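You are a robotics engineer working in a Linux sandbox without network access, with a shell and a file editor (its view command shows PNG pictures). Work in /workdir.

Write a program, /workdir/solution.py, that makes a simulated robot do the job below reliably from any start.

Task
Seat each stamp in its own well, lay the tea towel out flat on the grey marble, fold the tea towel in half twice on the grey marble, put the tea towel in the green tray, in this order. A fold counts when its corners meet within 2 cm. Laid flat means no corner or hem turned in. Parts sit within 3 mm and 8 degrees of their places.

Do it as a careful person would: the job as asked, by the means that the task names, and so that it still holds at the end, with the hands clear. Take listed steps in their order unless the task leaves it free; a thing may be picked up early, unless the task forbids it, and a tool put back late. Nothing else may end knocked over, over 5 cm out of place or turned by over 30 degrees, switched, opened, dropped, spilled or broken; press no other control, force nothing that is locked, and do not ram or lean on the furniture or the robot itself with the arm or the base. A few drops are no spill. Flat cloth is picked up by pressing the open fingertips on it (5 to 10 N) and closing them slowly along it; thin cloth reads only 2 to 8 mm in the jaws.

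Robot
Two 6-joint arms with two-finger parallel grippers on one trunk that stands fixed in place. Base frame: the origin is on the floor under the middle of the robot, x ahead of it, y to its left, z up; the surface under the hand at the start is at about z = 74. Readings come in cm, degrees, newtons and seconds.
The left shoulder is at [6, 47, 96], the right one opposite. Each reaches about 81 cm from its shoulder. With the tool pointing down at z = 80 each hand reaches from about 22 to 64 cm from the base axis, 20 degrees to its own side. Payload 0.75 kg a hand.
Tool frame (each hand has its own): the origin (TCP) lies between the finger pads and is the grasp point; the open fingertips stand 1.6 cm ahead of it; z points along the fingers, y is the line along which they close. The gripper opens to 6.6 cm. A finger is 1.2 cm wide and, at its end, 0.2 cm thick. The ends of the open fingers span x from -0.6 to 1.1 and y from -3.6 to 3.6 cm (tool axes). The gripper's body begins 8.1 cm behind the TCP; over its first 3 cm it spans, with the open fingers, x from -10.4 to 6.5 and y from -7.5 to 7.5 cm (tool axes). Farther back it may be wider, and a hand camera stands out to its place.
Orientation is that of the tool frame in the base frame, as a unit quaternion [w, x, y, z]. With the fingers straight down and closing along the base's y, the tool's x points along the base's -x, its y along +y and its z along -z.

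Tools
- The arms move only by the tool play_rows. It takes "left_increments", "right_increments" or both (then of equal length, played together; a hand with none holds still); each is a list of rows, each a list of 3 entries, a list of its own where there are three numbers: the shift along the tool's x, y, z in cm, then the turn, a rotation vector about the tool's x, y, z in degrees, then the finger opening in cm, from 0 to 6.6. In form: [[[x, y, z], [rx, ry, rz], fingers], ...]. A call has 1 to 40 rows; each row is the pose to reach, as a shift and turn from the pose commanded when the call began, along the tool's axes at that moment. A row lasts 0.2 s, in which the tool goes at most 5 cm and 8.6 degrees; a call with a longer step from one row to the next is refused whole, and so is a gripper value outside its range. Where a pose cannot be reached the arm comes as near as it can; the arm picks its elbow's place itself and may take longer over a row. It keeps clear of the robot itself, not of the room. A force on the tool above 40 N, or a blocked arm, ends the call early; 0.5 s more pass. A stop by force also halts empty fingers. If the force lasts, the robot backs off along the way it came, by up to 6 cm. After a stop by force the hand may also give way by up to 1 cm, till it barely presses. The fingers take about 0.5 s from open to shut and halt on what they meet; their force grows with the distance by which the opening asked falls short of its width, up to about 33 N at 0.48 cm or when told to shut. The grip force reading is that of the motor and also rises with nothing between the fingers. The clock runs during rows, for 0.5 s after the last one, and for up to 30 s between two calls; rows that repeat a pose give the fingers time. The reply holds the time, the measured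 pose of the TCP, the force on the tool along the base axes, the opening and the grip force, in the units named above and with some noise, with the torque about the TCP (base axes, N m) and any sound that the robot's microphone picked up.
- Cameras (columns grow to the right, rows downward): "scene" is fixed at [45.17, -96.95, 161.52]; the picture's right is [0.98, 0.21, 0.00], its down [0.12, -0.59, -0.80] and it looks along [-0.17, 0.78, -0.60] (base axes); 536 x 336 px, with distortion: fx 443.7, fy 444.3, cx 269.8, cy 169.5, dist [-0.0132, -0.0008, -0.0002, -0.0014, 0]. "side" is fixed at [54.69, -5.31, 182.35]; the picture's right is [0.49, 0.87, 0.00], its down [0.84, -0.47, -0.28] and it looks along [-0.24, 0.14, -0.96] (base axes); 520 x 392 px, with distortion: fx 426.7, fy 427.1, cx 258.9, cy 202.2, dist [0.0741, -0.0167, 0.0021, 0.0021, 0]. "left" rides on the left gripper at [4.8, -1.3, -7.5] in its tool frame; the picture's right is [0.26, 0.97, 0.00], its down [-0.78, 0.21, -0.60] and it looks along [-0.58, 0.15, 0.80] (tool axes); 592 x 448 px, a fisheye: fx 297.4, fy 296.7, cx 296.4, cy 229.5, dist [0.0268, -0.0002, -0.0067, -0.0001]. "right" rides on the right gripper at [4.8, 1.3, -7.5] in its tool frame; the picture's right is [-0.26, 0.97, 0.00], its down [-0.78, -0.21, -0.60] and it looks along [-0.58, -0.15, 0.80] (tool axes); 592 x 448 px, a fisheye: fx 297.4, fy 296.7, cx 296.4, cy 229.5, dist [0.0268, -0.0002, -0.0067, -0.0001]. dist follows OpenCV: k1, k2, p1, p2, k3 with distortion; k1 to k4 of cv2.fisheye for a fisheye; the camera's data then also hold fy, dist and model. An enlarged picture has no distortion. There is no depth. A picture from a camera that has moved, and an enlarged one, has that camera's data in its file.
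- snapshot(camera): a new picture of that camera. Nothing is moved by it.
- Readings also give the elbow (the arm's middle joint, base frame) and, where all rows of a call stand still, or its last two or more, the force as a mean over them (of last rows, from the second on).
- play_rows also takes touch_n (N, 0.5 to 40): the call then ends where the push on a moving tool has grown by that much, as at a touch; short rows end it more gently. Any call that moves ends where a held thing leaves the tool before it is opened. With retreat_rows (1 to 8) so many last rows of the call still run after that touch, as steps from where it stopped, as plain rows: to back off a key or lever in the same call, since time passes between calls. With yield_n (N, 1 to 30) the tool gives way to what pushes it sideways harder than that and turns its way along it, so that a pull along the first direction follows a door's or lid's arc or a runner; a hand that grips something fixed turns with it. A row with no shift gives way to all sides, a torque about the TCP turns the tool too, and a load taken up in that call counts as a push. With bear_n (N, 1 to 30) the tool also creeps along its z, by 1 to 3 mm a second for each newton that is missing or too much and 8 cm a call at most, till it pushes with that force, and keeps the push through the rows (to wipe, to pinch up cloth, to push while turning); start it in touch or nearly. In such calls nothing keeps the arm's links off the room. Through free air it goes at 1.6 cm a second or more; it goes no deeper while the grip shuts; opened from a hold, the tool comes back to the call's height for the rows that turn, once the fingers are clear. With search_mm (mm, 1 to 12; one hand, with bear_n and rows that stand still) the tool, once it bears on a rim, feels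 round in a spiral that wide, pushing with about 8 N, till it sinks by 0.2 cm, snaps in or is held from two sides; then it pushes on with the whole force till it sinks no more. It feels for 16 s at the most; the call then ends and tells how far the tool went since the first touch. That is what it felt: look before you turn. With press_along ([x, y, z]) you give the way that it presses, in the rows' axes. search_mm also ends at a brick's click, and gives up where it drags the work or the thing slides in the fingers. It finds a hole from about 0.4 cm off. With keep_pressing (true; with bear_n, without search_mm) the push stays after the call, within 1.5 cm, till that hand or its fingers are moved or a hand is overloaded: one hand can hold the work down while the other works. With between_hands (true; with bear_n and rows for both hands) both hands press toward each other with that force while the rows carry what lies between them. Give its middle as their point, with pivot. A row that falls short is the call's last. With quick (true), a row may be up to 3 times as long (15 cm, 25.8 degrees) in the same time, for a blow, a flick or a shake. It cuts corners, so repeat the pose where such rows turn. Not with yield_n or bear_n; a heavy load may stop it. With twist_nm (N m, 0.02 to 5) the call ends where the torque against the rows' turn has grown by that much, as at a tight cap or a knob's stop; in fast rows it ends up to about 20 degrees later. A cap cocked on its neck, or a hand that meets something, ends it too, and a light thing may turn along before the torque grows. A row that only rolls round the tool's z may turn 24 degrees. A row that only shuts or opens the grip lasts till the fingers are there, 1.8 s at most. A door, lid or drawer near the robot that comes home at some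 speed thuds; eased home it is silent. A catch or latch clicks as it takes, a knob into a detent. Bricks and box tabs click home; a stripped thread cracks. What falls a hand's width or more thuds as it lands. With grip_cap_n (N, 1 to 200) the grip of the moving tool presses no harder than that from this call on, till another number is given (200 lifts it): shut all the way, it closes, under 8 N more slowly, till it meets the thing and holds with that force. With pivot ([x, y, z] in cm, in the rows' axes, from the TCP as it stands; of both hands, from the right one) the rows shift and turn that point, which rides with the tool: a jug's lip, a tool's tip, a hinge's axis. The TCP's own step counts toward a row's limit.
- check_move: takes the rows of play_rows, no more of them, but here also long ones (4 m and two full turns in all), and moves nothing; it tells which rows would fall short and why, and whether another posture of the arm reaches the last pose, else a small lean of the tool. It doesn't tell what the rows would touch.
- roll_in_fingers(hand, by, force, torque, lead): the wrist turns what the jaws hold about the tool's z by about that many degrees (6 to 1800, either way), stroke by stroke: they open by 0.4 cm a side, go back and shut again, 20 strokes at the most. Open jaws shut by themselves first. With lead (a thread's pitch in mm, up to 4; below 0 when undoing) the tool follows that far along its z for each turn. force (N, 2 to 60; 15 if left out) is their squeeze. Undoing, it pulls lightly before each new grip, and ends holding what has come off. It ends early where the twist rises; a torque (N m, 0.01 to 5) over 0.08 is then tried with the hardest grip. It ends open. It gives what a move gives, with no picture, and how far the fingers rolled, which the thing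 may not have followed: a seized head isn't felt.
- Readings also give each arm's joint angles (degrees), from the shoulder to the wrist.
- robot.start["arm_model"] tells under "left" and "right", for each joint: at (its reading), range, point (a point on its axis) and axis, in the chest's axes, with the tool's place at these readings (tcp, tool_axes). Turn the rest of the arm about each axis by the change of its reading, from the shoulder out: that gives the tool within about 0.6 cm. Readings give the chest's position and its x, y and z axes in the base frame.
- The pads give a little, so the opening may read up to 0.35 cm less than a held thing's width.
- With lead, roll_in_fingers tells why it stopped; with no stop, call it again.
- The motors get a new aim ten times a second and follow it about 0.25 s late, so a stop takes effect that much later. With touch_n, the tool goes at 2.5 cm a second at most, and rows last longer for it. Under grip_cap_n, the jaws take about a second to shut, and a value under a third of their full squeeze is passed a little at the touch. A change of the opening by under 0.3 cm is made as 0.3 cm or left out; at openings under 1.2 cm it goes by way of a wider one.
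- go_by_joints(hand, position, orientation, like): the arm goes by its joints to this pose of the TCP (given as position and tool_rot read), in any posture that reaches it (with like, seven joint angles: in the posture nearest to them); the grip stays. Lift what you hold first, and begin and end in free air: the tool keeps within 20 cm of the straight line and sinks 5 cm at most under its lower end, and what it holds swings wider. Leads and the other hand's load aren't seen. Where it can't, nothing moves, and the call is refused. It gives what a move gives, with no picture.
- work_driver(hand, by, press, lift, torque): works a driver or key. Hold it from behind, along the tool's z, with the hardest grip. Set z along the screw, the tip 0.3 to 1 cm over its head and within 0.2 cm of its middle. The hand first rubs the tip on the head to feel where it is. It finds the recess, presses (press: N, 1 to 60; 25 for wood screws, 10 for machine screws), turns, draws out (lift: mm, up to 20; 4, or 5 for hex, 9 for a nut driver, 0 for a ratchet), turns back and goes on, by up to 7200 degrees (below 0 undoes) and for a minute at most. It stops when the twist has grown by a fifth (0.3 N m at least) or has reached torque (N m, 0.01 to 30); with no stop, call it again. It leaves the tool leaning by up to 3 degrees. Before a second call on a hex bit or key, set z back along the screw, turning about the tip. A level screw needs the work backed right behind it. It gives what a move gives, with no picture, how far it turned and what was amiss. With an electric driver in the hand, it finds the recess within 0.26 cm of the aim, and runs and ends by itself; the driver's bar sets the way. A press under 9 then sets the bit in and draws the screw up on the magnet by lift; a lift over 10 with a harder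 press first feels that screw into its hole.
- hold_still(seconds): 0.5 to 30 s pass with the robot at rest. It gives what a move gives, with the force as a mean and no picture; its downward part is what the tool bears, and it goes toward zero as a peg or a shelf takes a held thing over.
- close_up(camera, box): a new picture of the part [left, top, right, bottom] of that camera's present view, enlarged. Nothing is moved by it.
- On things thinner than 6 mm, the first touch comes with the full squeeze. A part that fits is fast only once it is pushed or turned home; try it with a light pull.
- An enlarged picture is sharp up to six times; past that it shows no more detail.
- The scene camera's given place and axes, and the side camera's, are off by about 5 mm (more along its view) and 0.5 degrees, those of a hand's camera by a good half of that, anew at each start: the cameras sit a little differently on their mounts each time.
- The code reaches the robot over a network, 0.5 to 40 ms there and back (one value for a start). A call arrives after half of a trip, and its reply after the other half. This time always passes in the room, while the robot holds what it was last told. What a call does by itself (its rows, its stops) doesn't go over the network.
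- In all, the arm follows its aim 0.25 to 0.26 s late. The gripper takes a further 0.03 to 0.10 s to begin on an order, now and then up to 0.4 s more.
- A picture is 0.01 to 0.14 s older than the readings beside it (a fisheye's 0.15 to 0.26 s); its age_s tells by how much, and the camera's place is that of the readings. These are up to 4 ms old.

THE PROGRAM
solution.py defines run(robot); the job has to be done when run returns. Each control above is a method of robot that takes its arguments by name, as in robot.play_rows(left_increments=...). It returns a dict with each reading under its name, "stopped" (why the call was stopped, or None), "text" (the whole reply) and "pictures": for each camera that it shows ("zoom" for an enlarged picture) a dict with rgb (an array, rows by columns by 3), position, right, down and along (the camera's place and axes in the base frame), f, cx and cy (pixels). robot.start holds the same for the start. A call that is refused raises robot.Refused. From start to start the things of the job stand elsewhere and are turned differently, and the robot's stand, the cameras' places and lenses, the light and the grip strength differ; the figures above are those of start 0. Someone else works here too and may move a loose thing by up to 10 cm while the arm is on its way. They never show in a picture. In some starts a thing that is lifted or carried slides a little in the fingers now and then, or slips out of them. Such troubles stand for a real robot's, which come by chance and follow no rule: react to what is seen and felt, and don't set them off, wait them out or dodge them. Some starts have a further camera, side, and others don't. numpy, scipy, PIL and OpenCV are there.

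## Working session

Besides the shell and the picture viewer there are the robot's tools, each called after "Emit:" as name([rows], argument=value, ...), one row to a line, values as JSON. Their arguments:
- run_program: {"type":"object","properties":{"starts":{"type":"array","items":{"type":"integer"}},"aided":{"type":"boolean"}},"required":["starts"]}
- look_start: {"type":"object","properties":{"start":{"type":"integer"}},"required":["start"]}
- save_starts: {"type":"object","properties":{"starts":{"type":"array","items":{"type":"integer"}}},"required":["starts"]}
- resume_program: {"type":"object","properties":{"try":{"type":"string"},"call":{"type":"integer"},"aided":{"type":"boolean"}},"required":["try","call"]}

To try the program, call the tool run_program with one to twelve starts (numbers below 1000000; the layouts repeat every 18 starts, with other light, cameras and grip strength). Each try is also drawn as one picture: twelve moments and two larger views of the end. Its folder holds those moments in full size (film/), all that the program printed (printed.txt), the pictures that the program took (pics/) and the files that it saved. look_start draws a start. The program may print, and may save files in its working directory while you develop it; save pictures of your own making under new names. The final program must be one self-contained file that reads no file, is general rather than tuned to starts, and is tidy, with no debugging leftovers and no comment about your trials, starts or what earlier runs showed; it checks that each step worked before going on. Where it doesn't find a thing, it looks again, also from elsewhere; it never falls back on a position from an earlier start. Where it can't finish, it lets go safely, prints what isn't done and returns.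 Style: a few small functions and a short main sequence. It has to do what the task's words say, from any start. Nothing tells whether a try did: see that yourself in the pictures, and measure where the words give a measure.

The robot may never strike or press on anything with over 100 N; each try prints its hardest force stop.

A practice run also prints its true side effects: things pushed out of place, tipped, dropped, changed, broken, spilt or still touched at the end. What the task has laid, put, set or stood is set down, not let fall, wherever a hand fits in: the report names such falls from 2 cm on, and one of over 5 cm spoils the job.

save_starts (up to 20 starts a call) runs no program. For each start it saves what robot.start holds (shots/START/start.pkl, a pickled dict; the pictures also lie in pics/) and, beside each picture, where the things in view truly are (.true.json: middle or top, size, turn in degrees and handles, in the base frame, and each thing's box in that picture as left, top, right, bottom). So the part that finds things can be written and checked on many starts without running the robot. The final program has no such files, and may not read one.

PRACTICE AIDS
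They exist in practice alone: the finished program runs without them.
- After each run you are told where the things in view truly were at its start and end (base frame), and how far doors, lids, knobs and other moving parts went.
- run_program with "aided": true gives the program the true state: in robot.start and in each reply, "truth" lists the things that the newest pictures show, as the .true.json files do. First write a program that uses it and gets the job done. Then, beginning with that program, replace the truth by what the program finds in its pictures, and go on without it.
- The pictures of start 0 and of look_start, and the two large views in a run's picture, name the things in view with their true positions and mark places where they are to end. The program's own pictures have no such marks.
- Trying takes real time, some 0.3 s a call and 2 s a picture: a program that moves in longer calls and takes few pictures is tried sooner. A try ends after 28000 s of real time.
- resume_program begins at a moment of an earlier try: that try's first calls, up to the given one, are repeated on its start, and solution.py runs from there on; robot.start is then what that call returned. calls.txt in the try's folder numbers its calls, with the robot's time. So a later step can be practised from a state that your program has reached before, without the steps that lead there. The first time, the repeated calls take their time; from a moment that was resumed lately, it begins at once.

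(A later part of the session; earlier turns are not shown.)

Emit:
run_program(starts=[216,217,218,224,226,121,230,123,233,219,225,150], aided=true)

```text
start 216: the program ran to its end; ended at 944 s after 612 calls; force stops 0; side effects: none; picture: runs/084_start216/film.png
truly, at the start (base frame, cm): round biscuit stamp middle [28.8, -30.0, 77.2], turned -2.0 degrees; square biscuit stamp middle [34.5, -14.3, 77.2], turned -65.0 degrees; six-sided biscuit stamp middle [33.1, -20.7, 77.2], turned -178.0 degrees; oval biscuit stamp middle [40.5, -20.7, 77.2], turned -116.0 degrees; three-sided biscuit stamp middle [35.0, -29.1, 77.2], turned -125.0 degrees; diamond biscuit stamp middle [27.0, -23.3, 77.2], turned 98.0 degrees; oblong biscuit stamp middle [41.7, -14.4, 77.2], turned 112.0 degrees; tea towel middle [40.2, 24.0, 75.6], its own corners [[40.7, 9.8, 74.1], [46.1, 22.7, 74.1], [33.3, 34.6, 74.1], [37.0, 27.4, 76.8]], 24% lying open; grey marble top [41.0, 15.0, 74.0], turned -90.0 degrees; towel tray top [39.9, 46.5, 74.4], turned -97.0 degrees; drying board middle [40.5, -21.5, 74.5], turned -90.0 degrees; stamp holder middle [50.8, -21.5, 75.8], turned -90.0 degrees; skinning box front clip middle [37.0, -35.1, 74.6], turned to 0.0 degrees (shut 0.0, open 90.0); green tray middle [39.9, 46.5, 75.1], turned -97.0 degrees; skinning box lid middle [37.0, -42.5, 75.7], turned -180.0 degrees; skinning box right clip middle [26.7, -42.5, 74.6], turned to 0.0 degrees (shut 0.0, open 90.0)
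truly, at the end (base frame, cm): round biscuit stamp middle [53.5, -13.9, 78.0], turned -1.0 degrees; square biscuit stamp middle [53.5, -19.1, 78.0], turned -90.0 degrees; six-sided biscuit stamp middle [53.5, -24.1, 78.0], turned -150.0 degrees; oval biscuit stamp middle [53.5, -28.9, 78.0], turned -90.0 degrees; three-sided biscuit stamp middle [48.3, -15.1, 78.0], turned -90.0 degrees; diamond biscuit stamp middle [48.0, -21.7, 78.0], turned 90.0 degrees; oblong biscuit stamp middle [47.9, -27.8, 78.0], turned 90.0 degrees; tea towel middle [38.1, 43.4, 75.0], its own corners [[48.9, 34.4, 75.0], [48.4, 36.2, 74.5], [47.4, 35.6, 74.5], [49.3, 37.9, 75.0]], 26% lying open; grey marble top [41.0, 15.0, 74.0], turned -90.0 degrees; towel tray top [39.0, 42.5, 74.4], turned -96.0 degrees; grid middle [30.5, -64.0, 76.4], turned -90.0 degrees; blue thrust collar middle [27.0, 72.0, 74.6], turned -90.0 degrees; skinning box back clip middle [37.0, -49.9, 74.6], turned to 0.0 degrees (shut 0.0, open 90.0); skinning box right clip middle [26.7, -42.5, 74.6], turned to 0.0 degrees (shut 0.0, open 90.0); feed auger middle [27.0, 77.5, 75.6], turned -90.0 degrees; skinning box middle [46.0, -64.0, 77.5], turned -90.0 degrees
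truly, parts that move: skinning box front clip turns from 0 (shut) to 90 (open) degrees: 0 at the start, 0 to 0 on the way, 0 at the end; skinning box right clip turns from 0 (shut) to 90 (open) degrees: 0 at the start, 0 to 0 on the way, 0 at the end; skinning box back clip turns from 0 (shut) to 90 (open) degrees: 0 at the start, 0 to 0 on the way, 0 at the end; skinning box left clip turns from 0 (shut) to 90 (open) degrees: 0 at the start, 0 to 0 on the way, 0 at the end; second window handle turns from 0 (shut) to 90 (open) degrees: 0 at the start, 0 to 0 on the way, 0 at the end

start 217: the program ran to its end; ended at 878 s after 560 calls; force stops 0; side effects: none; picture: runs/084_start217/film.png
truly, at the start (base frame, cm): round biscuit stamp middle [28.3, -16.9, 77.2], turned 33.0 degrees; square biscuit stamp middle [36.5, -2.5, 77.2], turned -56.0 degrees; six-sided biscuit stamp middle [35.4, -11.0, 77.2], turned 71.0 degrees; oval biscuit stamp middle [40.9, -20.3, 77.2], turned -6.0 degrees; three-sided biscuit stamp middle [35.0, -19.1, 77.2], turned -125.0 degrees; diamond biscuit stamp middle [27.3, -4.8, 77.2], turned 128.0 degrees; oblong biscuit stamp middle [40.7, -11.5, 77.2], turned -80.0 degrees; tea towel middle [39.9, 30.8, 75.8], its own corners [[41.3, 16.2, 74.1], [45.8, 30.3, 74.1], [33.0, 41.7, 74.1], [35.0, 32.3, 75.6]], 21% lying open; grey marble top [41.0, 25.0, 74.0], turned -90.0 degrees; towel tray top [39.2, 56.6, 74.4], turned -83.0 degrees; drying board middle [40.5, -11.5, 74.5], turned -90.0 degrees; stamp holder middle [50.8, -11.5, 75.8], turned -90.0 degrees; skinning box front clip middle [37.0, -25.1, 74.6], turned to 0.0 degrees (shut 0.0, open 90.0); green tray middle [39.2, 56.6, 75.1], turned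 -83.0 degrees; skinning box lid middle [37.0, -32.5, 75.7], turned -180.0 degrees; skinning box right clip middle [26.7, -32.5, 74.6], turned to 0.0 degrees (shut 0.0, open 90.0)
truly, at the end (base frame, cm): round biscuit stamp middle [53.5, -4.1, 78.0], turned 65.0 degrees; square biscuit stamp middle [53.4, -9.1, 78.0], turned -90.0 degrees; six-sided biscuit stamp middle [53.5, -14.1, 78.0], turned 90.0 degrees; oval biscuit stamp middle [53.4, -19.0, 78.0], turned -89.0 degrees; three-sided biscuit stamp middle [48.2, -5.4, 78.0], turned -90.0 degrees; diamond biscuit stamp middle [48.0, -11.6, 78.0], turned 90.0 degrees; oblong biscuit stamp middle [48.1, -18.0, 78.0], turned -90.0 degrees; tea towel middle [47.0, 28.4, 76.0], its own corners [[50.6, 29.0, 77.8], [37.2, 19.9, 75.3], [53.6, 19.8, 75.7], [52.3, 27.6, 76.4]], 20% lying open; grey marble top [41.0, 25.0, 74.0], turned -90.0 degrees; towel tray top [39.2, 56.6, 74.4], turned -83.0 degrees; grid middle [30.5, -54.0, 76.4], turned -90.0 degrees; green tray middle [39.2, 56.6, 75.1], turned -83.0 degrees; tray middle [32.0, -74.5, 74.8], turned -90.0 degrees; skinning box middle [46.0, -54.0, 77.5], turned -90.0 degrees; skinning box back clip middle [37.0, -39.9, 74.6], turned to 0.0 degrees (shut 0.0, open 90.0); blue thrust collar middle [27.0, 82.0, 74.6], turned -90.0 degrees
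truly, parts that move: skinning box front clip turns from 0 (shut) to 90 (open) degrees: 0 at the start, 0 to 0 on the way, 0 at the end; skinning box right clip turns from 0 (shut) to 90 (open) degrees: 0 at the start, 0 to 0 on the way, 0 at the end; skinning box back clip turns from 0 (shut) to 90 (open) degrees: 0 at the start, 0 to 0 on the way, 0 at the end; skinning box left clip turns from 0 (shut) to 90 (open) degrees: 0 at the start, 0 to 0 on the way, 0 at the end; second window handle turns from 0 (shut) to 90 (open) degrees: 0 at the start, 0 to 0 on the way, 0 at the end

start 218: the program ran to its end; ended at 381 s after 295 calls; force stops 0; side effects: none; picture: runs/084_start218/film.png
truly, at the start (base frame, cm): round biscuit stamp middle [28.0, -18.7, 77.2], turned -90.0 degrees; square biscuit stamp middle [40.8, -17.9, 77.2], turned -83.0 degrees; six-sided biscuit stamp middle [29.8, -11.9, 77.2], turned -71.0 degrees; oval biscuit stamp middle [35.8, -2.7, 77.2], turned -148.0 degrees; three-sided biscuit stamp middle [35.0, -19.1, 77.2], turned -125.0 degrees; diamond biscuit stamp middle [28.0, -4.3, 77.2], turned -120.0 degrees; oblong biscuit stamp middle [41.3, -6.9, 77.2], turned -108.0 degrees; tea towel middle [37.9, 28.4, 75.8], its own corners [[39.0, 15.1, 74.1], [43.9, 29.3, 74.1], [32.1, 39.6, 74.1], [32.9, 31.1, 76.6]], 20% lying open; grey marble top [41.0, 25.0, 74.0], turned -90.0 degrees; towel tray top [39.6, 56.6, 74.4], turned -78.0 degrees; drying board middle [40.5, -11.5, 74.5], turned -90.0 degrees; stamp holder middle [50.8, -11.5, 75.8], turned -90.0 degrees; skinning box front clip middle [37.0, -25.1, 74.6], turned to 0.0 degrees (shut 0.0, open 90.0); green tray middle [39.6, 56.6, 75.1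], turned -78.0 degrees; skinning box lid middle [37.0, -32.5, 75.7], turned -180.0 degrees; skinning box right clip middle [26.7, -32.5, 74.6], turned to 0.0 degrees (shut 0.0, open 90.0)
truly, at the end (base frame, cm): round biscuit stamp middle [53.5, -4.0, 78.0], turned -59.0 degrees; square biscuit stamp middle [53.4, -9.1, 78.0], turned -90.0 degrees; six-sided biscuit stamp middle [53.5, -14.0, 78.0], turned -90.0 degrees; oval biscuit stamp middle [53.4, -19.1, 78.0], turned -89.0 degrees; three-sided biscuit stamp middle [48.3, -5.4, 78.0], turned -90.0 degrees; diamond biscuit stamp middle [48.0, -11.4, 78.0], turned -91.0 degrees; oblong biscuit stamp middle [48.8, -17.8, 77.6], turned -88.0 degrees; tea towel middle [37.9, 28.4, 75.8], its own corners [[39.0, 15.1, 74.1], [43.9, 29.3, 74.1], [32.1, 39.6, 74.1], [32.9, 31.1, 76.6]], 20% lying open; grey marble top [41.0, 25.0, 74.0], turned -90.0 degrees; towel tray top [39.6, 56.6, 74.4], turned -78.0 degrees; grid middle [30.5, -54.0, 76.4], turned -90.0 degrees; green tray middle [39.6, 56.6, 75.1], turned -78.0 degrees; tray middle [32.0, -74.5, 74.8], turned -90.0 degrees; skinning box middle [46.0, -54.0, 77.5], turned -90.0 degrees; skinning box back clip middle [37.0, -39.9, 74.6], turned to 0.0 degrees (shut 0.0, open 90.0); blue thrust collar middle [27.0, 82.0, 74.6], turned -90.0 degrees
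truly, parts that move: skinning box front clip turns from 0 (shut) to 90 (open) degrees: 0 at the start, 0 to 0 on the way, 0 at the end; skinning box right clip turns from 0 (shut) to 90 (open) degrees: 0 at the start, 0 to 0 on the way, 0 at the end; skinning box back clip turns from 0 (shut) to 90 (open) degrees: 0 at the start, 0 to 0 on the way, 0 at the end; skinning box left clip turns from 0 (shut) to 90 (open) degrees: 0 at the start, 0 to 0 on the way, 0 at the end

start 224: the program ran to its end; ended at 900 s after 598 calls; force stops 0; side effects: none; picture: runs/084_start224/film.png
truly, at the start (base frame, cm): round biscuit stamp middle [28.0, -38.7, 77.2], turned -90.0 degrees; square biscuit stamp middle [34.5, -24.3, 77.2], turned -65.0 degrees; six-sided biscuit stamp middle [28.0, -31.5, 77.2], turned -75.0 degrees; oval biscuit stamp middle [34.5, -31.5, 77.2], turned -40.0 degrees; three-sided biscuit stamp middle [35.0, -39.1, 77.2], turned -125.0 degrees; diamond biscuit stamp middle [28.0, -24.3, 77.2], turned -120.0 degrees; oblong biscuit stamp middle [40.7, -27.4, 77.2], turned 66.0 degrees; tea towel middle [36.1, 6.6, 76.0], its own corners [[38.2, -7.8, 74.1], [41.7, 5.4, 74.1], [28.4, 16.1, 74.1], [32.7, 9.0, 77.0]], 21% lying open; grey marble top [41.0, 5.0, 74.0], turned -90.0 degrees; towel tray top [40.8, 36.4, 74.4], turned -88.0 degrees; drying board middle [40.5, -31.5, 74.5], turned -90.0 degrees; stamp holder middle [50.8, -31.5, 75.8], turned -90.0 degrees; skinning box front clip middle [37.0, -45.1, 74.6], turned to 0.0 degrees (shut 0.0, open 90.0); skinning box lid middle [37.0, -52.5, 75.7], turned -180.0 degrees; skinning box left clip middle [47.3, -52.5, 74.6], turned to 0.0 degrees (shut 0.0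, open 90.0); skinning box right clip middle [26.7, -52.5, 74.6], turned to 0.0 degrees (shut 0.0, open 90.0)
truly, at the end (base frame, cm): round biscuit stamp middle [53.6, -24.0, 78.0], turned -90.0 degrees; square biscuit stamp middle [53.6, -29.1, 78.0], turned -90.0 degrees; six-sided biscuit stamp middle [53.5, -34.0, 78.0], turned -90.0 degrees; oval biscuit stamp middle [53.5, -39.1, 78.0], turned -90.0 degrees; three-sided biscuit stamp middle [48.5, -25.3, 78.0], turned -90.0 degrees; diamond biscuit stamp middle [48.1, -31.5, 78.0], turned -90.0 degrees; oblong biscuit stamp middle [48.1, -37.9, 78.0], turned 90.0 degrees; tea towel middle [40.0, 10.7, 75.7], its own corners [[50.4, 7.7, 74.2], [32.5, 2.2, 74.8], [32.4, 6.5, 79.2], [50.2, 15.6, 74.2]], 21% lying open; grey marble top [41.0, 5.0, 74.0], turned -90.0 degrees; towel tray top [40.8, 36.4, 74.4], turned -88.0 degrees; blue thrust collar middle [27.0, 62.0, 74.6], turned -90.0 degrees; feed auger middle [27.0, 67.5, 75.6], turned -90.0 degrees; skinning box right clip middle [26.7, -52.5, 74.6], turned to 0.0 degrees (shut 0.0, open 90.0); skinning box back clip middle [37.0, -59.9, 74.6], turned to 0.0 degrees (shut 0.0, open 90.0); skinning box lid middle [37.0, -52.5, 75.7], turned -180.0 degrees; red setting ring middle [40.5, 62.5, 74.5], turned -90.0 degrees
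truly, parts that move: skinning box front clip turns from 0 (shut) to 90 (open) degrees: 0 at the start, 0 to 0 on the way, 0 at the end; skinning box left clip turns from 0 (shut) to 90 (open) degrees: 0 at the start, 0 to 0 on the way, 0 at the end; skinning box right clip turns from 0 (shut) to 90 (open) degrees: 0 at the start, 0 to 0 on the way, 0 at the end; skinning box back clip turns from 0 (shut) to 90 (open) degrees: 0 at the start, 0 to 0 on the way, 0 at the end; second window handle turns from 0 (shut) to 90 (open) degrees: 0 at the start, 0 to 0 on the way, 0 at the end

start 226: the program ran to its end; ended at 838 s after 543 calls; force stops 0; side effects: none; picture: runs/084_start226/film.png
truly, at the start (base frame, cm): round biscuit stamp middle [28.0, -28.7, 77.2], turned -90.0 degrees; square biscuit stamp middle [34.5, -14.3, 77.2], turned -65.0 degrees; six-sided biscuit stamp middle [27.8, -22.8, 77.2], turned -129.0 degrees; oval biscuit stamp middle [34.5, -21.5, 77.2], turned -40.0 degrees; three-sided biscuit stamp middle [35.0, -29.0, 77.2], turned -125.0 degrees; diamond biscuit stamp middle [28.0, -14.3, 77.2], turned -120.0 degrees; oblong biscuit stamp middle [40.7, -21.5, 77.2], turned -80.0 degrees; tea towel middle [36.2, 18.1, 75.9], its own corners [[38.4, 4.9, 74.1], [42.3, 17.3, 74.1], [29.1, 28.1, 74.1], [32.6, 19.4, 77.5]], 21% lying open; grey marble top [41.0, 15.0, 74.0], turned -90.0 degrees; towel tray top [41.3, 49.4, 74.4], turned -91.0 degrees; drying board middle [40.5, -21.5, 74.5], turned -90.0 degrees; green tray middle [41.3, 49.4, 75.1], turned -91.0 degrees; stamp holder middle [50.8, -21.5, 75.8], turned -90.0 degrees; skinning box front clip middle [37.0, -35.1, 74.6], turned to 0.0 degrees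 (shut 0.0, open 90.0)
truly, at the end (base frame, cm): round biscuit stamp middle [53.6, -13.9, 78.0], turned -89.0 degrees; square biscuit stamp middle [53.5, -19.0, 78.0], turned -90.0 degrees; six-sided biscuit stamp middle [53.6, -24.0, 78.0], turned -150.0 degrees; oval biscuit stamp middle [53.6, -29.0, 78.0], turned -92.0 degrees; three-sided biscuit stamp middle [48.5, -15.2, 78.0], turned -90.0 degrees; diamond biscuit stamp middle [48.1, -21.4, 78.0], turned -90.0 degrees; oblong biscuit stamp middle [48.1, -27.8, 78.0], turned -90.0 degrees; tea towel middle [41.1, 47.8, 75.2], its own corners [[53.3, 43.9, 74.7], [48.8, 38.8, 76.6], [51.7, 41.2, 74.7], [52.1, 40.4, 74.6]], 26% lying open; grey marble top [41.0, 15.0, 74.0], turned -90.0 degrees; towel tray top [41.3, 49.4, 74.4], turned -91.0 degrees; grid middle [30.5, -64.0, 76.4], turned -90.0 degrees; skinning box back clip middle [37.0, -49.8, 74.6], turned to 0.0 degrees (shut 0.0, open 90.0); blue thrust collar middle [27.0, 72.0, 74.6], turned -90.0 degrees; skinning box right clip middle [26.7, -42.5, 74.6], turned to 0.0 degrees (shut 0.0, open 90.0); skinning box middle [46.0, -64.0, 77.5], turned -90.0 degrees; feed auger middle [27.0, 77.5, 75.6], turned -90.0 degrees
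truly, parts that move: skinning box front clip turns from 0 (shut) to 90 (open) degrees: 0 at the start, 0 to 0 on the way, 0 at the end; skinning box back clip turns from 0 (shut) to 90 (open) degrees: 0 at the start, 0 to 0 on the way, 0 at the end; skinning box right clip turns from 0 (shut) to 90 (open) degrees: 0 at the start, 0 to 0 on the way, 0 at the end; skinning box left clip turns from 0 (shut) to 90 (open) degrees: 0 at the start, 0 to 0 on the way, 0 at the end; second window handle turns from 0 (shut) to 90 (open) degrees: 0 at the start, 0 to 0 on the way, 0 at the end

start 121: the program ran to its end; ended at 894 s after 570 calls; force stops 0; side effects: none; picture: runs/084_start121/film.png
truly, at the start (base frame, cm): round biscuit stamp middle [28.0, -28.7, 77.2], turned -90.0 degrees; square biscuit stamp middle [34.5, -14.3, 77.2], turned -65.0 degrees; six-sided biscuit stamp middle [40.4, -13.6, 77.2], turned 109.0 degrees; oval biscuit stamp middle [34.5, -21.5, 77.2], turned -40.0 degrees; three-sided biscuit stamp middle [35.0, -29.1, 77.2], turned -125.0 degrees; diamond biscuit stamp middle [28.0, -14.3, 77.2], turned -120.0 degrees; oblong biscuit stamp middle [40.7, -21.5, 77.2], turned -80.0 degrees; tea towel middle [41.3, 16.9, 75.7], its own corners [[40.6, 2.8, 74.1], [47.1, 16.2, 74.1], [35.8, 28.5, 74.1], [44.8, 20.7, 77.6]], 21% lying open; grey marble top [41.0, 15.0, 74.0], turned -90.0 degrees; towel tray top [40.9, 48.0, 74.4], turned -95.0 degrees; drying board middle [40.5, -21.5, 74.5], turned -90.0 degrees; stamp holder middle [50.8, -21.5, 75.8], turned -90.0 degrees; green tray middle [40.9, 48.0, 75.1], turned -95.0 degrees; skinning box front clip middle [37.0, -35.1, 74.6], turned to 0.0 degrees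 (shut 0.0, open 90.0); skinning box lid middle [37.0, -42.5, 75.7], turned -180.0 degrees; skinning box right clip middle [26.7, -42.5, 74.6], turned to 0.0 degrees (shut 0.0, open 90.0)
truly, at the end (base frame, cm): round biscuit stamp middle [53.5, -14.1, 78.0], turned -90.0 degrees; square biscuit stamp middle [53.4, -19.0, 78.0], turned -90.0 degrees; six-sided biscuit stamp middle [53.4, -24.0, 78.0], turned 90.0 degrees; oval biscuit stamp middle [53.4, -29.1, 78.0], turned -91.0 degrees; three-sided biscuit stamp middle [48.2, -15.3, 78.0], turned -90.0 degrees; diamond biscuit stamp middle [47.9, -21.5, 78.0], turned -90.0 degrees; oblong biscuit stamp middle [47.8, -27.8, 78.0], turned -90.0 degrees; tea towel middle [40.7, 49.1, 74.9], its own corners [[50.1, 40.2, 74.7], [50.6, 42.9, 74.6], [50.5, 39.9, 74.8], [52.5, 41.4, 74.7]], 28% lying open; grey marble top [41.0, 15.0, 74.0], turned -90.0 degrees; towel tray top [40.9, 48.0, 74.4], turned -95.0 degrees; grid middle [30.5, -64.0, 76.4], turned -90.0 degrees; skinning box back clip middle [37.0, -49.9, 74.6], turned to 0.0 degrees (shut 0.0, open 90.0); blue thrust collar middle [27.0, 72.0, 74.6], turned -90.0 degrees; skinning box right clip middle [26.7, -42.5, 74.6], turned to 0.0 degrees (shut 0.0, open 90.0); green tray middle [40.9, 48.0, 75.1], turned -95.0 degrees; skinning box middle [46.0, -64.0, 77.5], turned -90.0 degrees
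truly, parts that move: skinning box front clip turns from 0 (shut) to 90 (open) degrees: 0 at the start, 0 to 0 on the way, 0 at the end; skinning box right clip turns from 0 (shut) to 90 (open) degrees: 0 at the start, 0 to 0 on the way, 0 at the end; skinning box back clip turns from 0 (shut) to 90 (open) degrees: 0 at the start, 0 to 0 on the way, 0 at the end; skinning box left clip turns from 0 (shut) to 90 (open) degrees: 0 at the start, 0 to 0 on the way, 0 at the end; second window handle turns from 0 (shut) to 90 (open) degrees: 0 at the start, 0 to 0 on the way, 0 at the end

start 230: the program ran to its end; ended at 849 s after 588 calls; force stops 0; side effects: none; picture: runs/084_start230/film.png
truly, at the start (base frame, cm): round biscuit stamp middle [28.0, -28.7, 77.2], turned -90.0 degrees; square biscuit stamp middle [41.3, -13.2, 77.2], turned -43.0 degrees; six-sided biscuit stamp middle [28.0, -21.5, 77.2], turned -75.0 degrees; oval biscuit stamp middle [34.5, -21.5, 77.2], turned -40.0 degrees; three-sided biscuit stamp middle [35.1, -13.3, 77.2], turned -162.0 degrees; diamond biscuit stamp middle [28.0, -14.3, 77.2], turned -120.0 degrees; oblong biscuit stamp middle [39.8, -29.8, 77.2], turned 3.0 degrees; tea towel middle [42.9, 23.4, 75.9], its own corners [[41.9, 9.3, 74.1], [48.7, 23.0, 74.1], [36.9, 34.3, 74.1], [35.0, 26.7, 74.5]], 20% lying open; grey marble top [41.0, 15.0, 74.0], turned -90.0 degrees; towel tray top [41.1, 48.9, 74.4], turned -87.0 degrees; drying board middle [40.5, -21.5, 74.5], turned -90.0 degrees; stamp holder middle [50.8, -21.5, 75.8], turned -90.0 degrees; skinning box front clip middle [37.0, -35.1, 74.6], turned to 0.0 degrees (shut 0.0, open 90.0); green tray middle [41.1, 48.9, 75.1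], turned -87.0 degrees; skinning box lid middle [37.0, -42.5, 75.7], turned -180.0 degrees; skinning box right clip middle [26.7, -42.5, 74.6], turned to 0.0 degrees (shut 0.0, open 90.0)
truly, at the end (base frame, cm): round biscuit stamp middle [53.5, -14.1, 78.0], turned -89.0 degrees; square biscuit stamp middle [53.3, -19.1, 78.0], turned 0.0 degrees; six-sided biscuit stamp middle [53.4, -24.1, 78.0], turned -90.0 degrees; oval biscuit stamp middle [53.3, -29.1, 78.0], turned -90.0 degrees; three-sided biscuit stamp middle [46.0, -15.5, 77.6], turned 67.0 degrees; diamond biscuit stamp middle [48.0, -21.5, 78.0], turned -90.0 degrees; oblong biscuit stamp middle [48.0, -27.9, 78.0], turned 90.0 degrees; tea towel middle [40.1, 49.4, 74.8], its own corners [[50.6, 43.2, 74.5], [51.0, 42.0, 74.5], [51.7, 42.2, 75.0], [51.6, 43.8, 75.5]], 26% lying open; grey marble top [41.0, 15.0, 74.0], turned -90.0 degrees; towel tray top [41.1, 48.9, 74.4], turned -87.0 degrees; grid middle [30.5, -64.0, 76.4], turned -90.0 degrees; skinning box back clip middle [37.0, -49.9, 74.6], turned to 0.0 degrees (shut 0.0, open 90.0); blue thrust collar middle [27.0, 72.0, 74.6], turned -90.0 degrees; skinning box right clip middle [26.7, -42.5, 74.6], turned to 0.0 degrees (shut 0.0, open 90.0); green tray middle [41.1, 48.9, 75.1], turned -87.0 degrees; skinning box middle [46.0, -64.0, 77.5], turned -90.0 degrees
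truly, parts that move: skinning box front clip turns from 0 (shut) to 90 (open) degrees: 0 at the start, 0 to 0 on the way, 0 at the end; skinning box right clip turns from 0 (shut) to 90 (open) degrees: 0 at the start, 0 to 0 on the way, 0 at the end; skinning box back clip turns from 0 (shut) to 90 (open) degrees: 0 at the start, 0 to 0 on the way, 0 at the end; skinning box left clip turns from 0 (shut) to 90 (open) degrees: 0 at the start, 0 to 0 on the way, 0 at the end; second window handle turns from 0 (shut) to 90 (open) degrees: 0 at the start, 0 to 0 on the way, 0 at the end

start 123: the program ran to its end; ended at 844 s after 535 calls; force stops 0; side effects: none; picture: runs/084_start123/film.png
truly, at the start (base frame, cm): round biscuit stamp middle [27.6, -25.4, 77.2], turned 52.0 degrees; square biscuit stamp middle [41.7, -29.4, 77.2], turned -114.0 degrees; six-sided biscuit stamp middle [36.5, -12.8, 77.2], turned -109.0 degrees; oval biscuit stamp middle [34.5, -21.5, 77.2], turned -40.0 degrees; three-sided biscuit stamp middle [35.0, -29.1, 77.2], turned -125.0 degrees; diamond biscuit stamp middle [29.6, -15.7, 77.2], turned 6.0 degrees; oblong biscuit stamp middle [41.7, -17.1, 77.2], turned 80.0 degrees; tea towel middle [38.7, 14.9, 76.0], its own corners [[40.0, 1.8, 74.1], [44.3, 13.2, 74.1], [32.3, 27.4, 74.1], [35.4, 17.8, 77.2]], 20% lying open; grey marble top [41.0, 15.0, 74.0], turned -90.0 degrees; towel tray top [40.6, 48.8, 74.4], turned -93.0 degrees; drying board middle [40.5, -21.5, 74.5], turned -90.0 degrees; stamp holder middle [50.8, -21.5, 75.8], turned -90.0 degrees; skinning box front clip middle [37.0, -35.1, 74.6], turned to 0.0 degrees (shut 0.0, open 90.0)
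truly, at the end (base frame, cm): round biscuit stamp middle [53.5, -14.0, 78.0], turned 53.0 degrees; square biscuit stamp middle [53.4, -18.9, 78.0], turned -90.0 degrees; six-sided biscuit stamp middle [53.4, -23.9, 78.0], turned -90.0 degrees; oval biscuit stamp middle [53.5, -29.1, 78.0], turned -91.0 degrees; three-sided biscuit stamp middle [48.2, -15.1, 78.0], turned -90.0 degrees; diamond biscuit stamp middle [48.0, -21.6, 78.0], turned 90.0 degrees; oblong biscuit stamp middle [47.9, -27.8, 78.0], turned 90.0 degrees; tea towel middle [40.3, 50.0, 74.9], its own corners [[49.1, 40.7, 75.2], [49.8, 41.7, 74.6], [51.0, 41.9, 74.9], [50.8, 41.6, 74.5]], 26% lying open; grey marble top [41.0, 15.0, 74.0], turned -90.0 degrees; towel tray top [40.6, 48.8, 74.4], turned -93.0 degrees; grid middle [30.5, -64.0, 76.4], turned -90.0 degrees; skinning box back clip middle [37.0, -49.9, 74.6], turned to 0.0 degrees (shut 0.0, open 90.0); blue thrust collar middle [27.0, 72.0, 74.6], turned -90.0 degrees; skinning box right clip middle [26.7, -42.5, 74.6], turned to 0.0 degrees (shut 0.0, open 90.0); green tray middle [40.6, 48.8, 75.1], turned -93.0 degrees; feed auger middle [27.0, 77.5, 75.6], turned -90.0 degrees
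truly, parts that move: skinning box front clip turns from 0 (shut) to 90 (open) degrees: 0 at the start, 0 to 0 on the way, 0 at the end; skinning box back clip turns from 0 (shut) to 90 (open) degrees: 0 at the start, 0 to 0 on the way, 0 at the end; skinning box right clip turns from 0 (shut) to 90 (open) degrees: 0 at the start, 0 to 0 on the way, 0 at the end; skinning box left clip turns from 0 (shut) to 90 (open) degrees: 0 at the start, 0 to 0 on the way, 0 at the end; second window handle turns from 0 (shut) to 90 (open) degrees: 0 at the start, 0 to 0 on the way, 0 at the end

start 233: the program ran to its end; ended at 625 s after 414 calls; force stops 0; side effects: none; picture: runs/084_start233/film.png
truly, at the start (base frame, cm): round biscuit stamp middle [28.0, -28.7, 77.2], turned -90.0 degrees; square biscuit stamp middle [35.9, -11.6, 77.2], turned -72.0 degrees; six-sided biscuit stamp middle [32.0, -20.7, 77.2], turned -94.0 degrees; oval biscuit stamp middle [41.4, -28.2, 77.2], turned 171.0 degrees; three-sided biscuit stamp middle [35.0, -29.1, 77.2], turned -125.0 degrees; diamond biscuit stamp middle [28.0, -14.3, 77.2], turned -120.0 degrees; oblong biscuit stamp middle [38.9, -22.0, 77.2], turned 153.0 degrees; tea towel middle [34.9, 23.1, 75.9], its own corners [[37.4, 9.1, 74.1], [41.1, 23.6, 74.2], [27.9, 33.9, 74.1], [30.0, 25.8, 76.5]], 21% lying open; grey marble top [41.0, 15.0, 74.0], turned -90.0 degrees; towel tray top [39.2, 48.5, 74.4], turned -94.0 degrees; drying board middle [40.5, -21.5, 74.5], turned -90.0 degrees; stamp holder middle [50.8, -21.5, 75.8], turned -90.0 degrees; skinning box front clip middle [37.0, -35.1, 74.6], turned to 0.0 degrees (shut 0.0, open 90.0); green tray middle [39.2, 48.5, 75.1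], turned -94.0 degrees; skinning box lid middle [37.0, -42.5, 75.7], turned -180.0 degrees; skinning box right clip middle [26.7, -42.5, 74.6], turned to 0.0 degrees (shut 0.0, open 90.0)
truly, at the end (base frame, cm): round biscuit stamp middle [53.6, -13.9, 78.0], turned -90.0 degrees; square biscuit stamp middle [53.6, -19.0, 78.0], turned -90.0 degrees; six-sided biscuit stamp middle [53.6, -24.0, 78.0], turned -90.0 degrees; oval biscuit stamp middle [53.5, -29.0, 78.0], turned 90.0 degrees; three-sided biscuit stamp middle [48.4, -15.2, 78.0], turned -90.0 degrees; diamond biscuit stamp middle [48.0, -21.5, 78.0], turned -90.0 degrees; oblong biscuit stamp middle [48.0, -27.9, 78.0], turned 90.0 degrees; tea towel middle [39.4, 49.1, 74.8], its own corners [[50.1, 41.6, 74.8], [49.4, 41.5, 74.9], [49.8, 41.0, 75.1], [49.6, 41.7, 75.3]], 26% lying open; grey marble top [41.0, 15.0, 74.0], turned -90.0 degrees; towel tray top [39.2, 48.5, 74.4], turned -94.0 degrees; grid middle [30.5, -64.0, 76.4], turned -90.0 degrees; skinning box back clip middle [37.0, -49.9, 74.6], turned to 0.0 degrees (shut 0.0, open 90.0); blue thrust collar middle [27.0, 72.0, 74.6], turned -90.0 degrees; skinning box right clip middle [26.7, -42.5, 74.6], turned to 0.0 degrees (shut 0.0, open 90.0); green tray middle [39.2, 48.5, 75.1], turned -94.0 degrees; feed auger middle [27.0, 77.5, 75.6], turned -90.0 degrees
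truly, parts that move: skinning box front clip turns from 0 (shut) to 90 (open) degrees: 0 at the start, 0 to 0 on the way, 0 at the end; skinning box right clip turns from 0 (shut) to 90 (open) degrees: 0 at the start, 0 to 0 on the way, 0 at the end; skinning box back clip turns from 0 (shut) to 90 (open) degrees: 0 at the start, 0 to 0 on the way, 0 at the end; skinning box left clip turns from 0 (shut) to 90 (open) degrees: 0 at the start, 0 to 0 on the way, 0 at the end; second window handle turns from 0 (shut) to 90 (open) degrees: 0 at the start, 0 to 0 on the way, 0 at the end

start 219: the program ran to its end; ended at 350 s after 271 calls; force stops 0; side effects: none; picture: runs/084_start219/film.png
truly, at the start (base frame, cm): round biscuit stamp middle [28.0, -28.7, 77.2], turned -90.0 degrees; square biscuit stamp middle [34.3, -12.0, 77.2], turned 57.0 degrees; six-sided biscuit stamp middle [28.0, -21.5, 77.2], turned -75.0 degrees; oval biscuit stamp middle [34.5, -21.5, 77.2], turned -40.0 degrees; three-sided biscuit stamp middle [40.1, -30.8, 77.2], turned -94.0 degrees; diamond biscuit stamp middle [28.0, -14.3, 77.2], turned -120.0 degrees; oblong biscuit stamp middle [39.5, -20.4, 77.2], turned -88.0 degrees; tea towel middle [39.1, 15.1, 76.0], its own corners [[41.6, 1.1, 74.1], [45.0, 14.7, 74.1], [32.0, 25.9, 74.1], [31.2, 15.6, 74.1]], 21% lying open; grey marble top [41.0, 15.0, 74.0], turned -90.0 degrees; towel tray top [39.0, 49.5, 74.4], turned -90.0 degrees; drying board middle [40.5, -21.5, 74.5], turned -90.0 degrees; stamp holder middle [50.8, -21.5, 75.8], turned -90.0 degrees; skinning box front clip middle [37.0, -35.1, 74.6], turned to 0.0 degrees (shut 0.0, open 90.0); green tray middle [39.0, 49.5, 75.1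], turned -90.0 degrees; skinning box lid middle [37.0, -42.5, 75.7], turned -180.0 degrees; skinning box right clip middle [26.7, -42.5, 74.6], turned to 0.0 degrees (shut 0.0, open 90.0)
truly, at the end (base frame, cm): round biscuit stamp middle [53.6, -14.1, 78.0], turned -89.0 degrees; square biscuit stamp middle [53.6, -19.0, 78.0], turned 90.0 degrees; six-sided biscuit stamp middle [53.7, -24.0, 78.0], turned -90.0 degrees; oval biscuit stamp middle [53.7, -28.9, 78.0], turned -89.0 degrees; three-sided biscuit stamp middle [48.4, -15.2, 78.0], turned -90.0 degrees; diamond biscuit stamp middle [48.1, -21.4, 78.0], turned -90.0 degrees; oblong biscuit stamp middle [39.5, -20.2, 77.2], turned -90.0 degrees; tea towel middle [39.1, 15.1, 76.0], its own corners [[41.6, 1.1, 74.1], [45.0, 14.7, 74.1], [32.0, 25.9, 74.1], [31.2, 15.6, 74.1]], 21% lying open; grey marble top [41.0, 15.0, 74.0], turned -90.0 degrees; towel tray top [39.0, 49.5, 74.4], turned -90.0 degrees; grid middle [30.5, -64.0, 76.4], turned -90.0 degrees; skinning box back clip middle [37.0, -49.9, 74.6], turned to 0.0 degrees (shut 0.0, open 90.0); blue thrust collar middle [27.0, 72.0, 74.6], turned -90.0 degrees; green tray middle [39.0, 49.5, 75.1], turned -90.0 degrees; skinning box right clip middle [26.7, -42.5, 74.6], turned to 0.0 degrees (shut 0.0, open 90.0); feed auger middle [27.0, 77.5, 75.6], turned -90.0 degrees
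truly, parts that move: skinning box front clip turns from 0 (shut) to 90 (open) degrees: 0 at the start, 0 to 0 on the way, 0 at the end; skinning box right clip turns from 0 (shut) to 90 (open) degrees: 0 at the start, 0 to 0 on the way, 0 at the end; skinning box back clip turns from 0 (shut) to 90 (open) degrees: 0 at the start, 0 to 0 on the way, 0 at the end; skinning box left clip turns from 0 (shut) to 90 (open) degrees: 0 at the start, 0 to 0 on the way, 0 at the end

start 225: the program ran to its end; ended at 966 s after 621 calls; force stops 0; side effects: none; picture: runs/084_start225/film.png
truly, at the start (base frame, cm): round biscuit stamp middle [28.0, -28.7, 77.2], turned -90.0 degrees; square biscuit stamp middle [40.1, -12.8, 77.2], turned -52.0 degrees; six-sided biscuit stamp middle [28.0, -21.5, 77.2], turned -75.0 degrees; oval biscuit stamp middle [34.5, -21.5, 77.2], turned -40.0 degrees; three-sided biscuit stamp middle [35.0, -29.1, 77.2], turned -125.0 degrees; diamond biscuit stamp middle [28.0, -14.3, 77.2], turned -120.0 degrees; oblong biscuit stamp middle [40.7, -21.5, 77.2], turned -80.0 degrees; tea towel middle [37.7, 21.2, 75.9], its own corners [[38.7, 8.0, 74.1], [43.0, 22.6, 74.1], [29.7, 32.1, 74.1], [35.6, 23.5, 77.4]], 20% lying open; grey marble top [41.0, 15.0, 74.0], turned -90.0 degrees; towel tray top [39.4, 48.3, 74.4], turned -84.0 degrees; drying board middle [40.5, -21.5, 74.5], turned -90.0 degrees; stamp holder middle [50.8, -21.5, 75.8], turned -90.0 degrees; skinning box front clip middle [37.0, -35.1, 74.6], turned to 0.0 degrees (shut 0.0, open 90.0); skinning box lid middle [37.0, -42.5, 75.7], turned -180.0 degrees; skinning box right clip middle [26.7, -42.5, 74.6], turned to 0.0 degrees (shut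 0.0, open 90.0); skinning box left clip middle [47.3, -42.5, 74.6], turned to 0.0 degrees (shut 0.0, open 90.0)
truly, at the end (base frame, cm): round biscuit stamp middle [53.5, -13.9, 78.0], turned -90.0 degrees; square biscuit stamp middle [53.5, -19.0, 78.0], turned -87.0 degrees; six-sided biscuit stamp middle [53.6, -24.1, 78.0], turned -90.0 degrees; oval biscuit stamp middle [53.5, -28.9, 78.0], turned -87.0 degrees; three-sided biscuit stamp middle [48.3, -15.2, 78.0], turned -90.0 degrees; diamond biscuit stamp middle [48.0, -21.6, 78.0], turned -90.0 degrees; oblong biscuit stamp middle [48.2, -27.8, 78.0], turned -90.0 degrees; tea towel middle [37.5, 52.0, 75.2], its own corners [[51.1, 49.8, 75.4], [49.4, 47.2, 75.2], [49.0, 46.8, 74.6], [48.6, 46.0, 74.5]], 26% lying open; grey marble top [41.0, 15.0, 74.0], turned -90.0 degrees; towel tray top [39.4, 48.3, 74.4], turned -84.0 degrees; grid middle [30.5, -64.0, 76.4], turned -90.0 degrees; skinning box back clip middle [37.0, -49.9, 74.6], turned to 0.0 degrees (shut 0.0, open 90.0); blue thrust collar middle [27.0, 72.0, 74.6], turned -90.0 degrees; skinning box right clip middle [26.7, -42.5, 74.6], turned to 0.0 degrees (shut 0.0, open 90.0); green tray middle [39.4, 48.3, 75.1], turned -84.0 degrees; skinning box middle [46.0, -64.0, 77.5], turned -90.0 degrees
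truly, parts that move: skinning box front clip turns from 0 (shut) to 90 (open) degrees: 0 at the start, 0 to 0 on the way, 0 at the end; skinning box right clip turns from 0 (shut) to 90 (open) degrees: 0 at the start, 0 to 0 on the way, 0 at the end; skinning box left clip turns from 0 (shut) to 90 (open) degrees: 0 at the start, 0 to 0 on the way, 0 at the end; skinning box back clip turns from 0 (shut) to 90 (open) degrees: 0 at the start, 0 to 0 on the way, 0 at the end

start 150: the program ran to its end; ended at 442 s after 356 calls; force stops 1, the hardest at 40 N; side effects: none; picture: runs/084_start150/film.png
truly, at the start (base frame, cm): round biscuit stamp middle [28.4, -30.8, 77.2], turned -160.0 degrees; square biscuit stamp middle [34.5, -14.3, 77.2], turned -65.0 degrees; six-sided biscuit stamp middle [28.5, -24.8, 77.2], turned 102.0 degrees; oval biscuit stamp middle [40.2, -13.2, 77.2], turned 96.0 degrees; three-sided biscuit stamp middle [35.0, -29.1, 77.2], turned -125.0 degrees; diamond biscuit stamp middle [28.0, -14.3, 77.2], turned -120.0 degrees; oblong biscuit stamp middle [35.4, -20.5, 77.2], turned -69.0 degrees; tea towel middle [42.5, 19.7, 75.9], its own corners [[41.1, 5.9, 74.1], [47.6, 18.4, 74.1], [37.0, 32.1, 74.1], [38.9, 23.2, 76.8]], 22% lying open; grey marble top [41.0, 15.0, 74.0], turned -90.0 degrees; towel tray top [39.9, 48.6, 74.4], turned -92.0 degrees; drying board middle [40.5, -21.5, 74.5], turned -90.0 degrees; stamp holder middle [50.8, -21.5, 75.8], turned -90.0 degrees; skinning box front clip middle [37.0, -35.1, 74.6], turned to 0.0 degrees (shut 0.0, open 90.0); green tray middle [39.9, 48.6, 75.1], turned -92.0 degrees; skinning box lid middle [37.0, -42.5, 75.7], turned -180.0 degrees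; skinning box right clip middle [26.7, -42.5, 74.6], turned to 0.0 degrees (shut 0.0, open 90.0)
truly, at the end (base frame, cm): round biscuit stamp middle [53.6, -14.0, 78.0], turned -159.0 degrees; square biscuit stamp middle [53.5, -19.0, 78.0], turned -90.0 degrees; six-sided biscuit stamp middle [53.6, -24.1, 78.0], turned 90.0 degrees; oval biscuit stamp middle [53.6, -29.0, 78.0], turned 90.0 degrees; three-sided biscuit stamp middle [48.3, -15.4, 78.0], turned -90.0 degrees; diamond biscuit stamp middle [48.1, -21.5, 78.0], turned -90.0 degrees; oblong biscuit stamp middle [48.1, -27.9, 78.0], turned -90.0 degrees; tea towel middle [42.5, 19.7, 75.9], its own corners [[41.1, 5.9, 74.1], [47.6, 18.4, 74.1], [37.0, 32.1, 74.1], [38.9, 23.2, 76.8]], 22% lying open; grey marble top [41.0, 15.0, 74.0], turned -90.0 degrees; towel tray top [39.9, 48.6, 74.4], turned -92.0 degrees; grid middle [30.5, -64.0, 76.4], turned -90.0 degrees; skinning box back clip middle [37.0, -49.9, 74.6], turned to 0.0 degrees (shut 0.0, open 90.0); blue thrust collar middle [27.0, 72.0, 74.6], turned -90.0 degrees; skinning box right clip middle [26.7, -42.5, 74.6], turned to 0.0 degrees (shut 0.0, open 90.0); green tray middle [39.9, 48.6, 75.1], turned -92.0 degrees; feed auger middle [27.0, 77.5, 75.6], turned -90.0 degrees
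truly, parts that move: skinning box front clip turns from 0 (shut) to 90 (open) degrees: 0 at the start, 0 to 0 on the way, 0 at the end; skinning box right clip turns from 0 (shut) to 90 (open) degrees: 0 at the start, 0 to 0 on the way, 0 at the end; skinning box back clip turns from 0 (shut) to 90 (open) degrees: 0 at the start, 0 to 0 on the way, 0 at the end; skinning box left clip turns from 0 (shut) to 90 (open) degrees: 0 at the start, 0 to 0 on the way, 0 at the end
```

```bash
cd /workdir; ls runs | grep 084; for s in 218 219 150 230; do echo "=== $s"; cat runs/084_start$s/printed.txt | tail -30; done
```

```text
084_start121
084_start123
084_start150
084_start216
084_start217
084_start218
084_start219
084_start224
084_start225
084_start226
084_start230
084_start233
=== 218
=== 219
=== 150
=== 230
```

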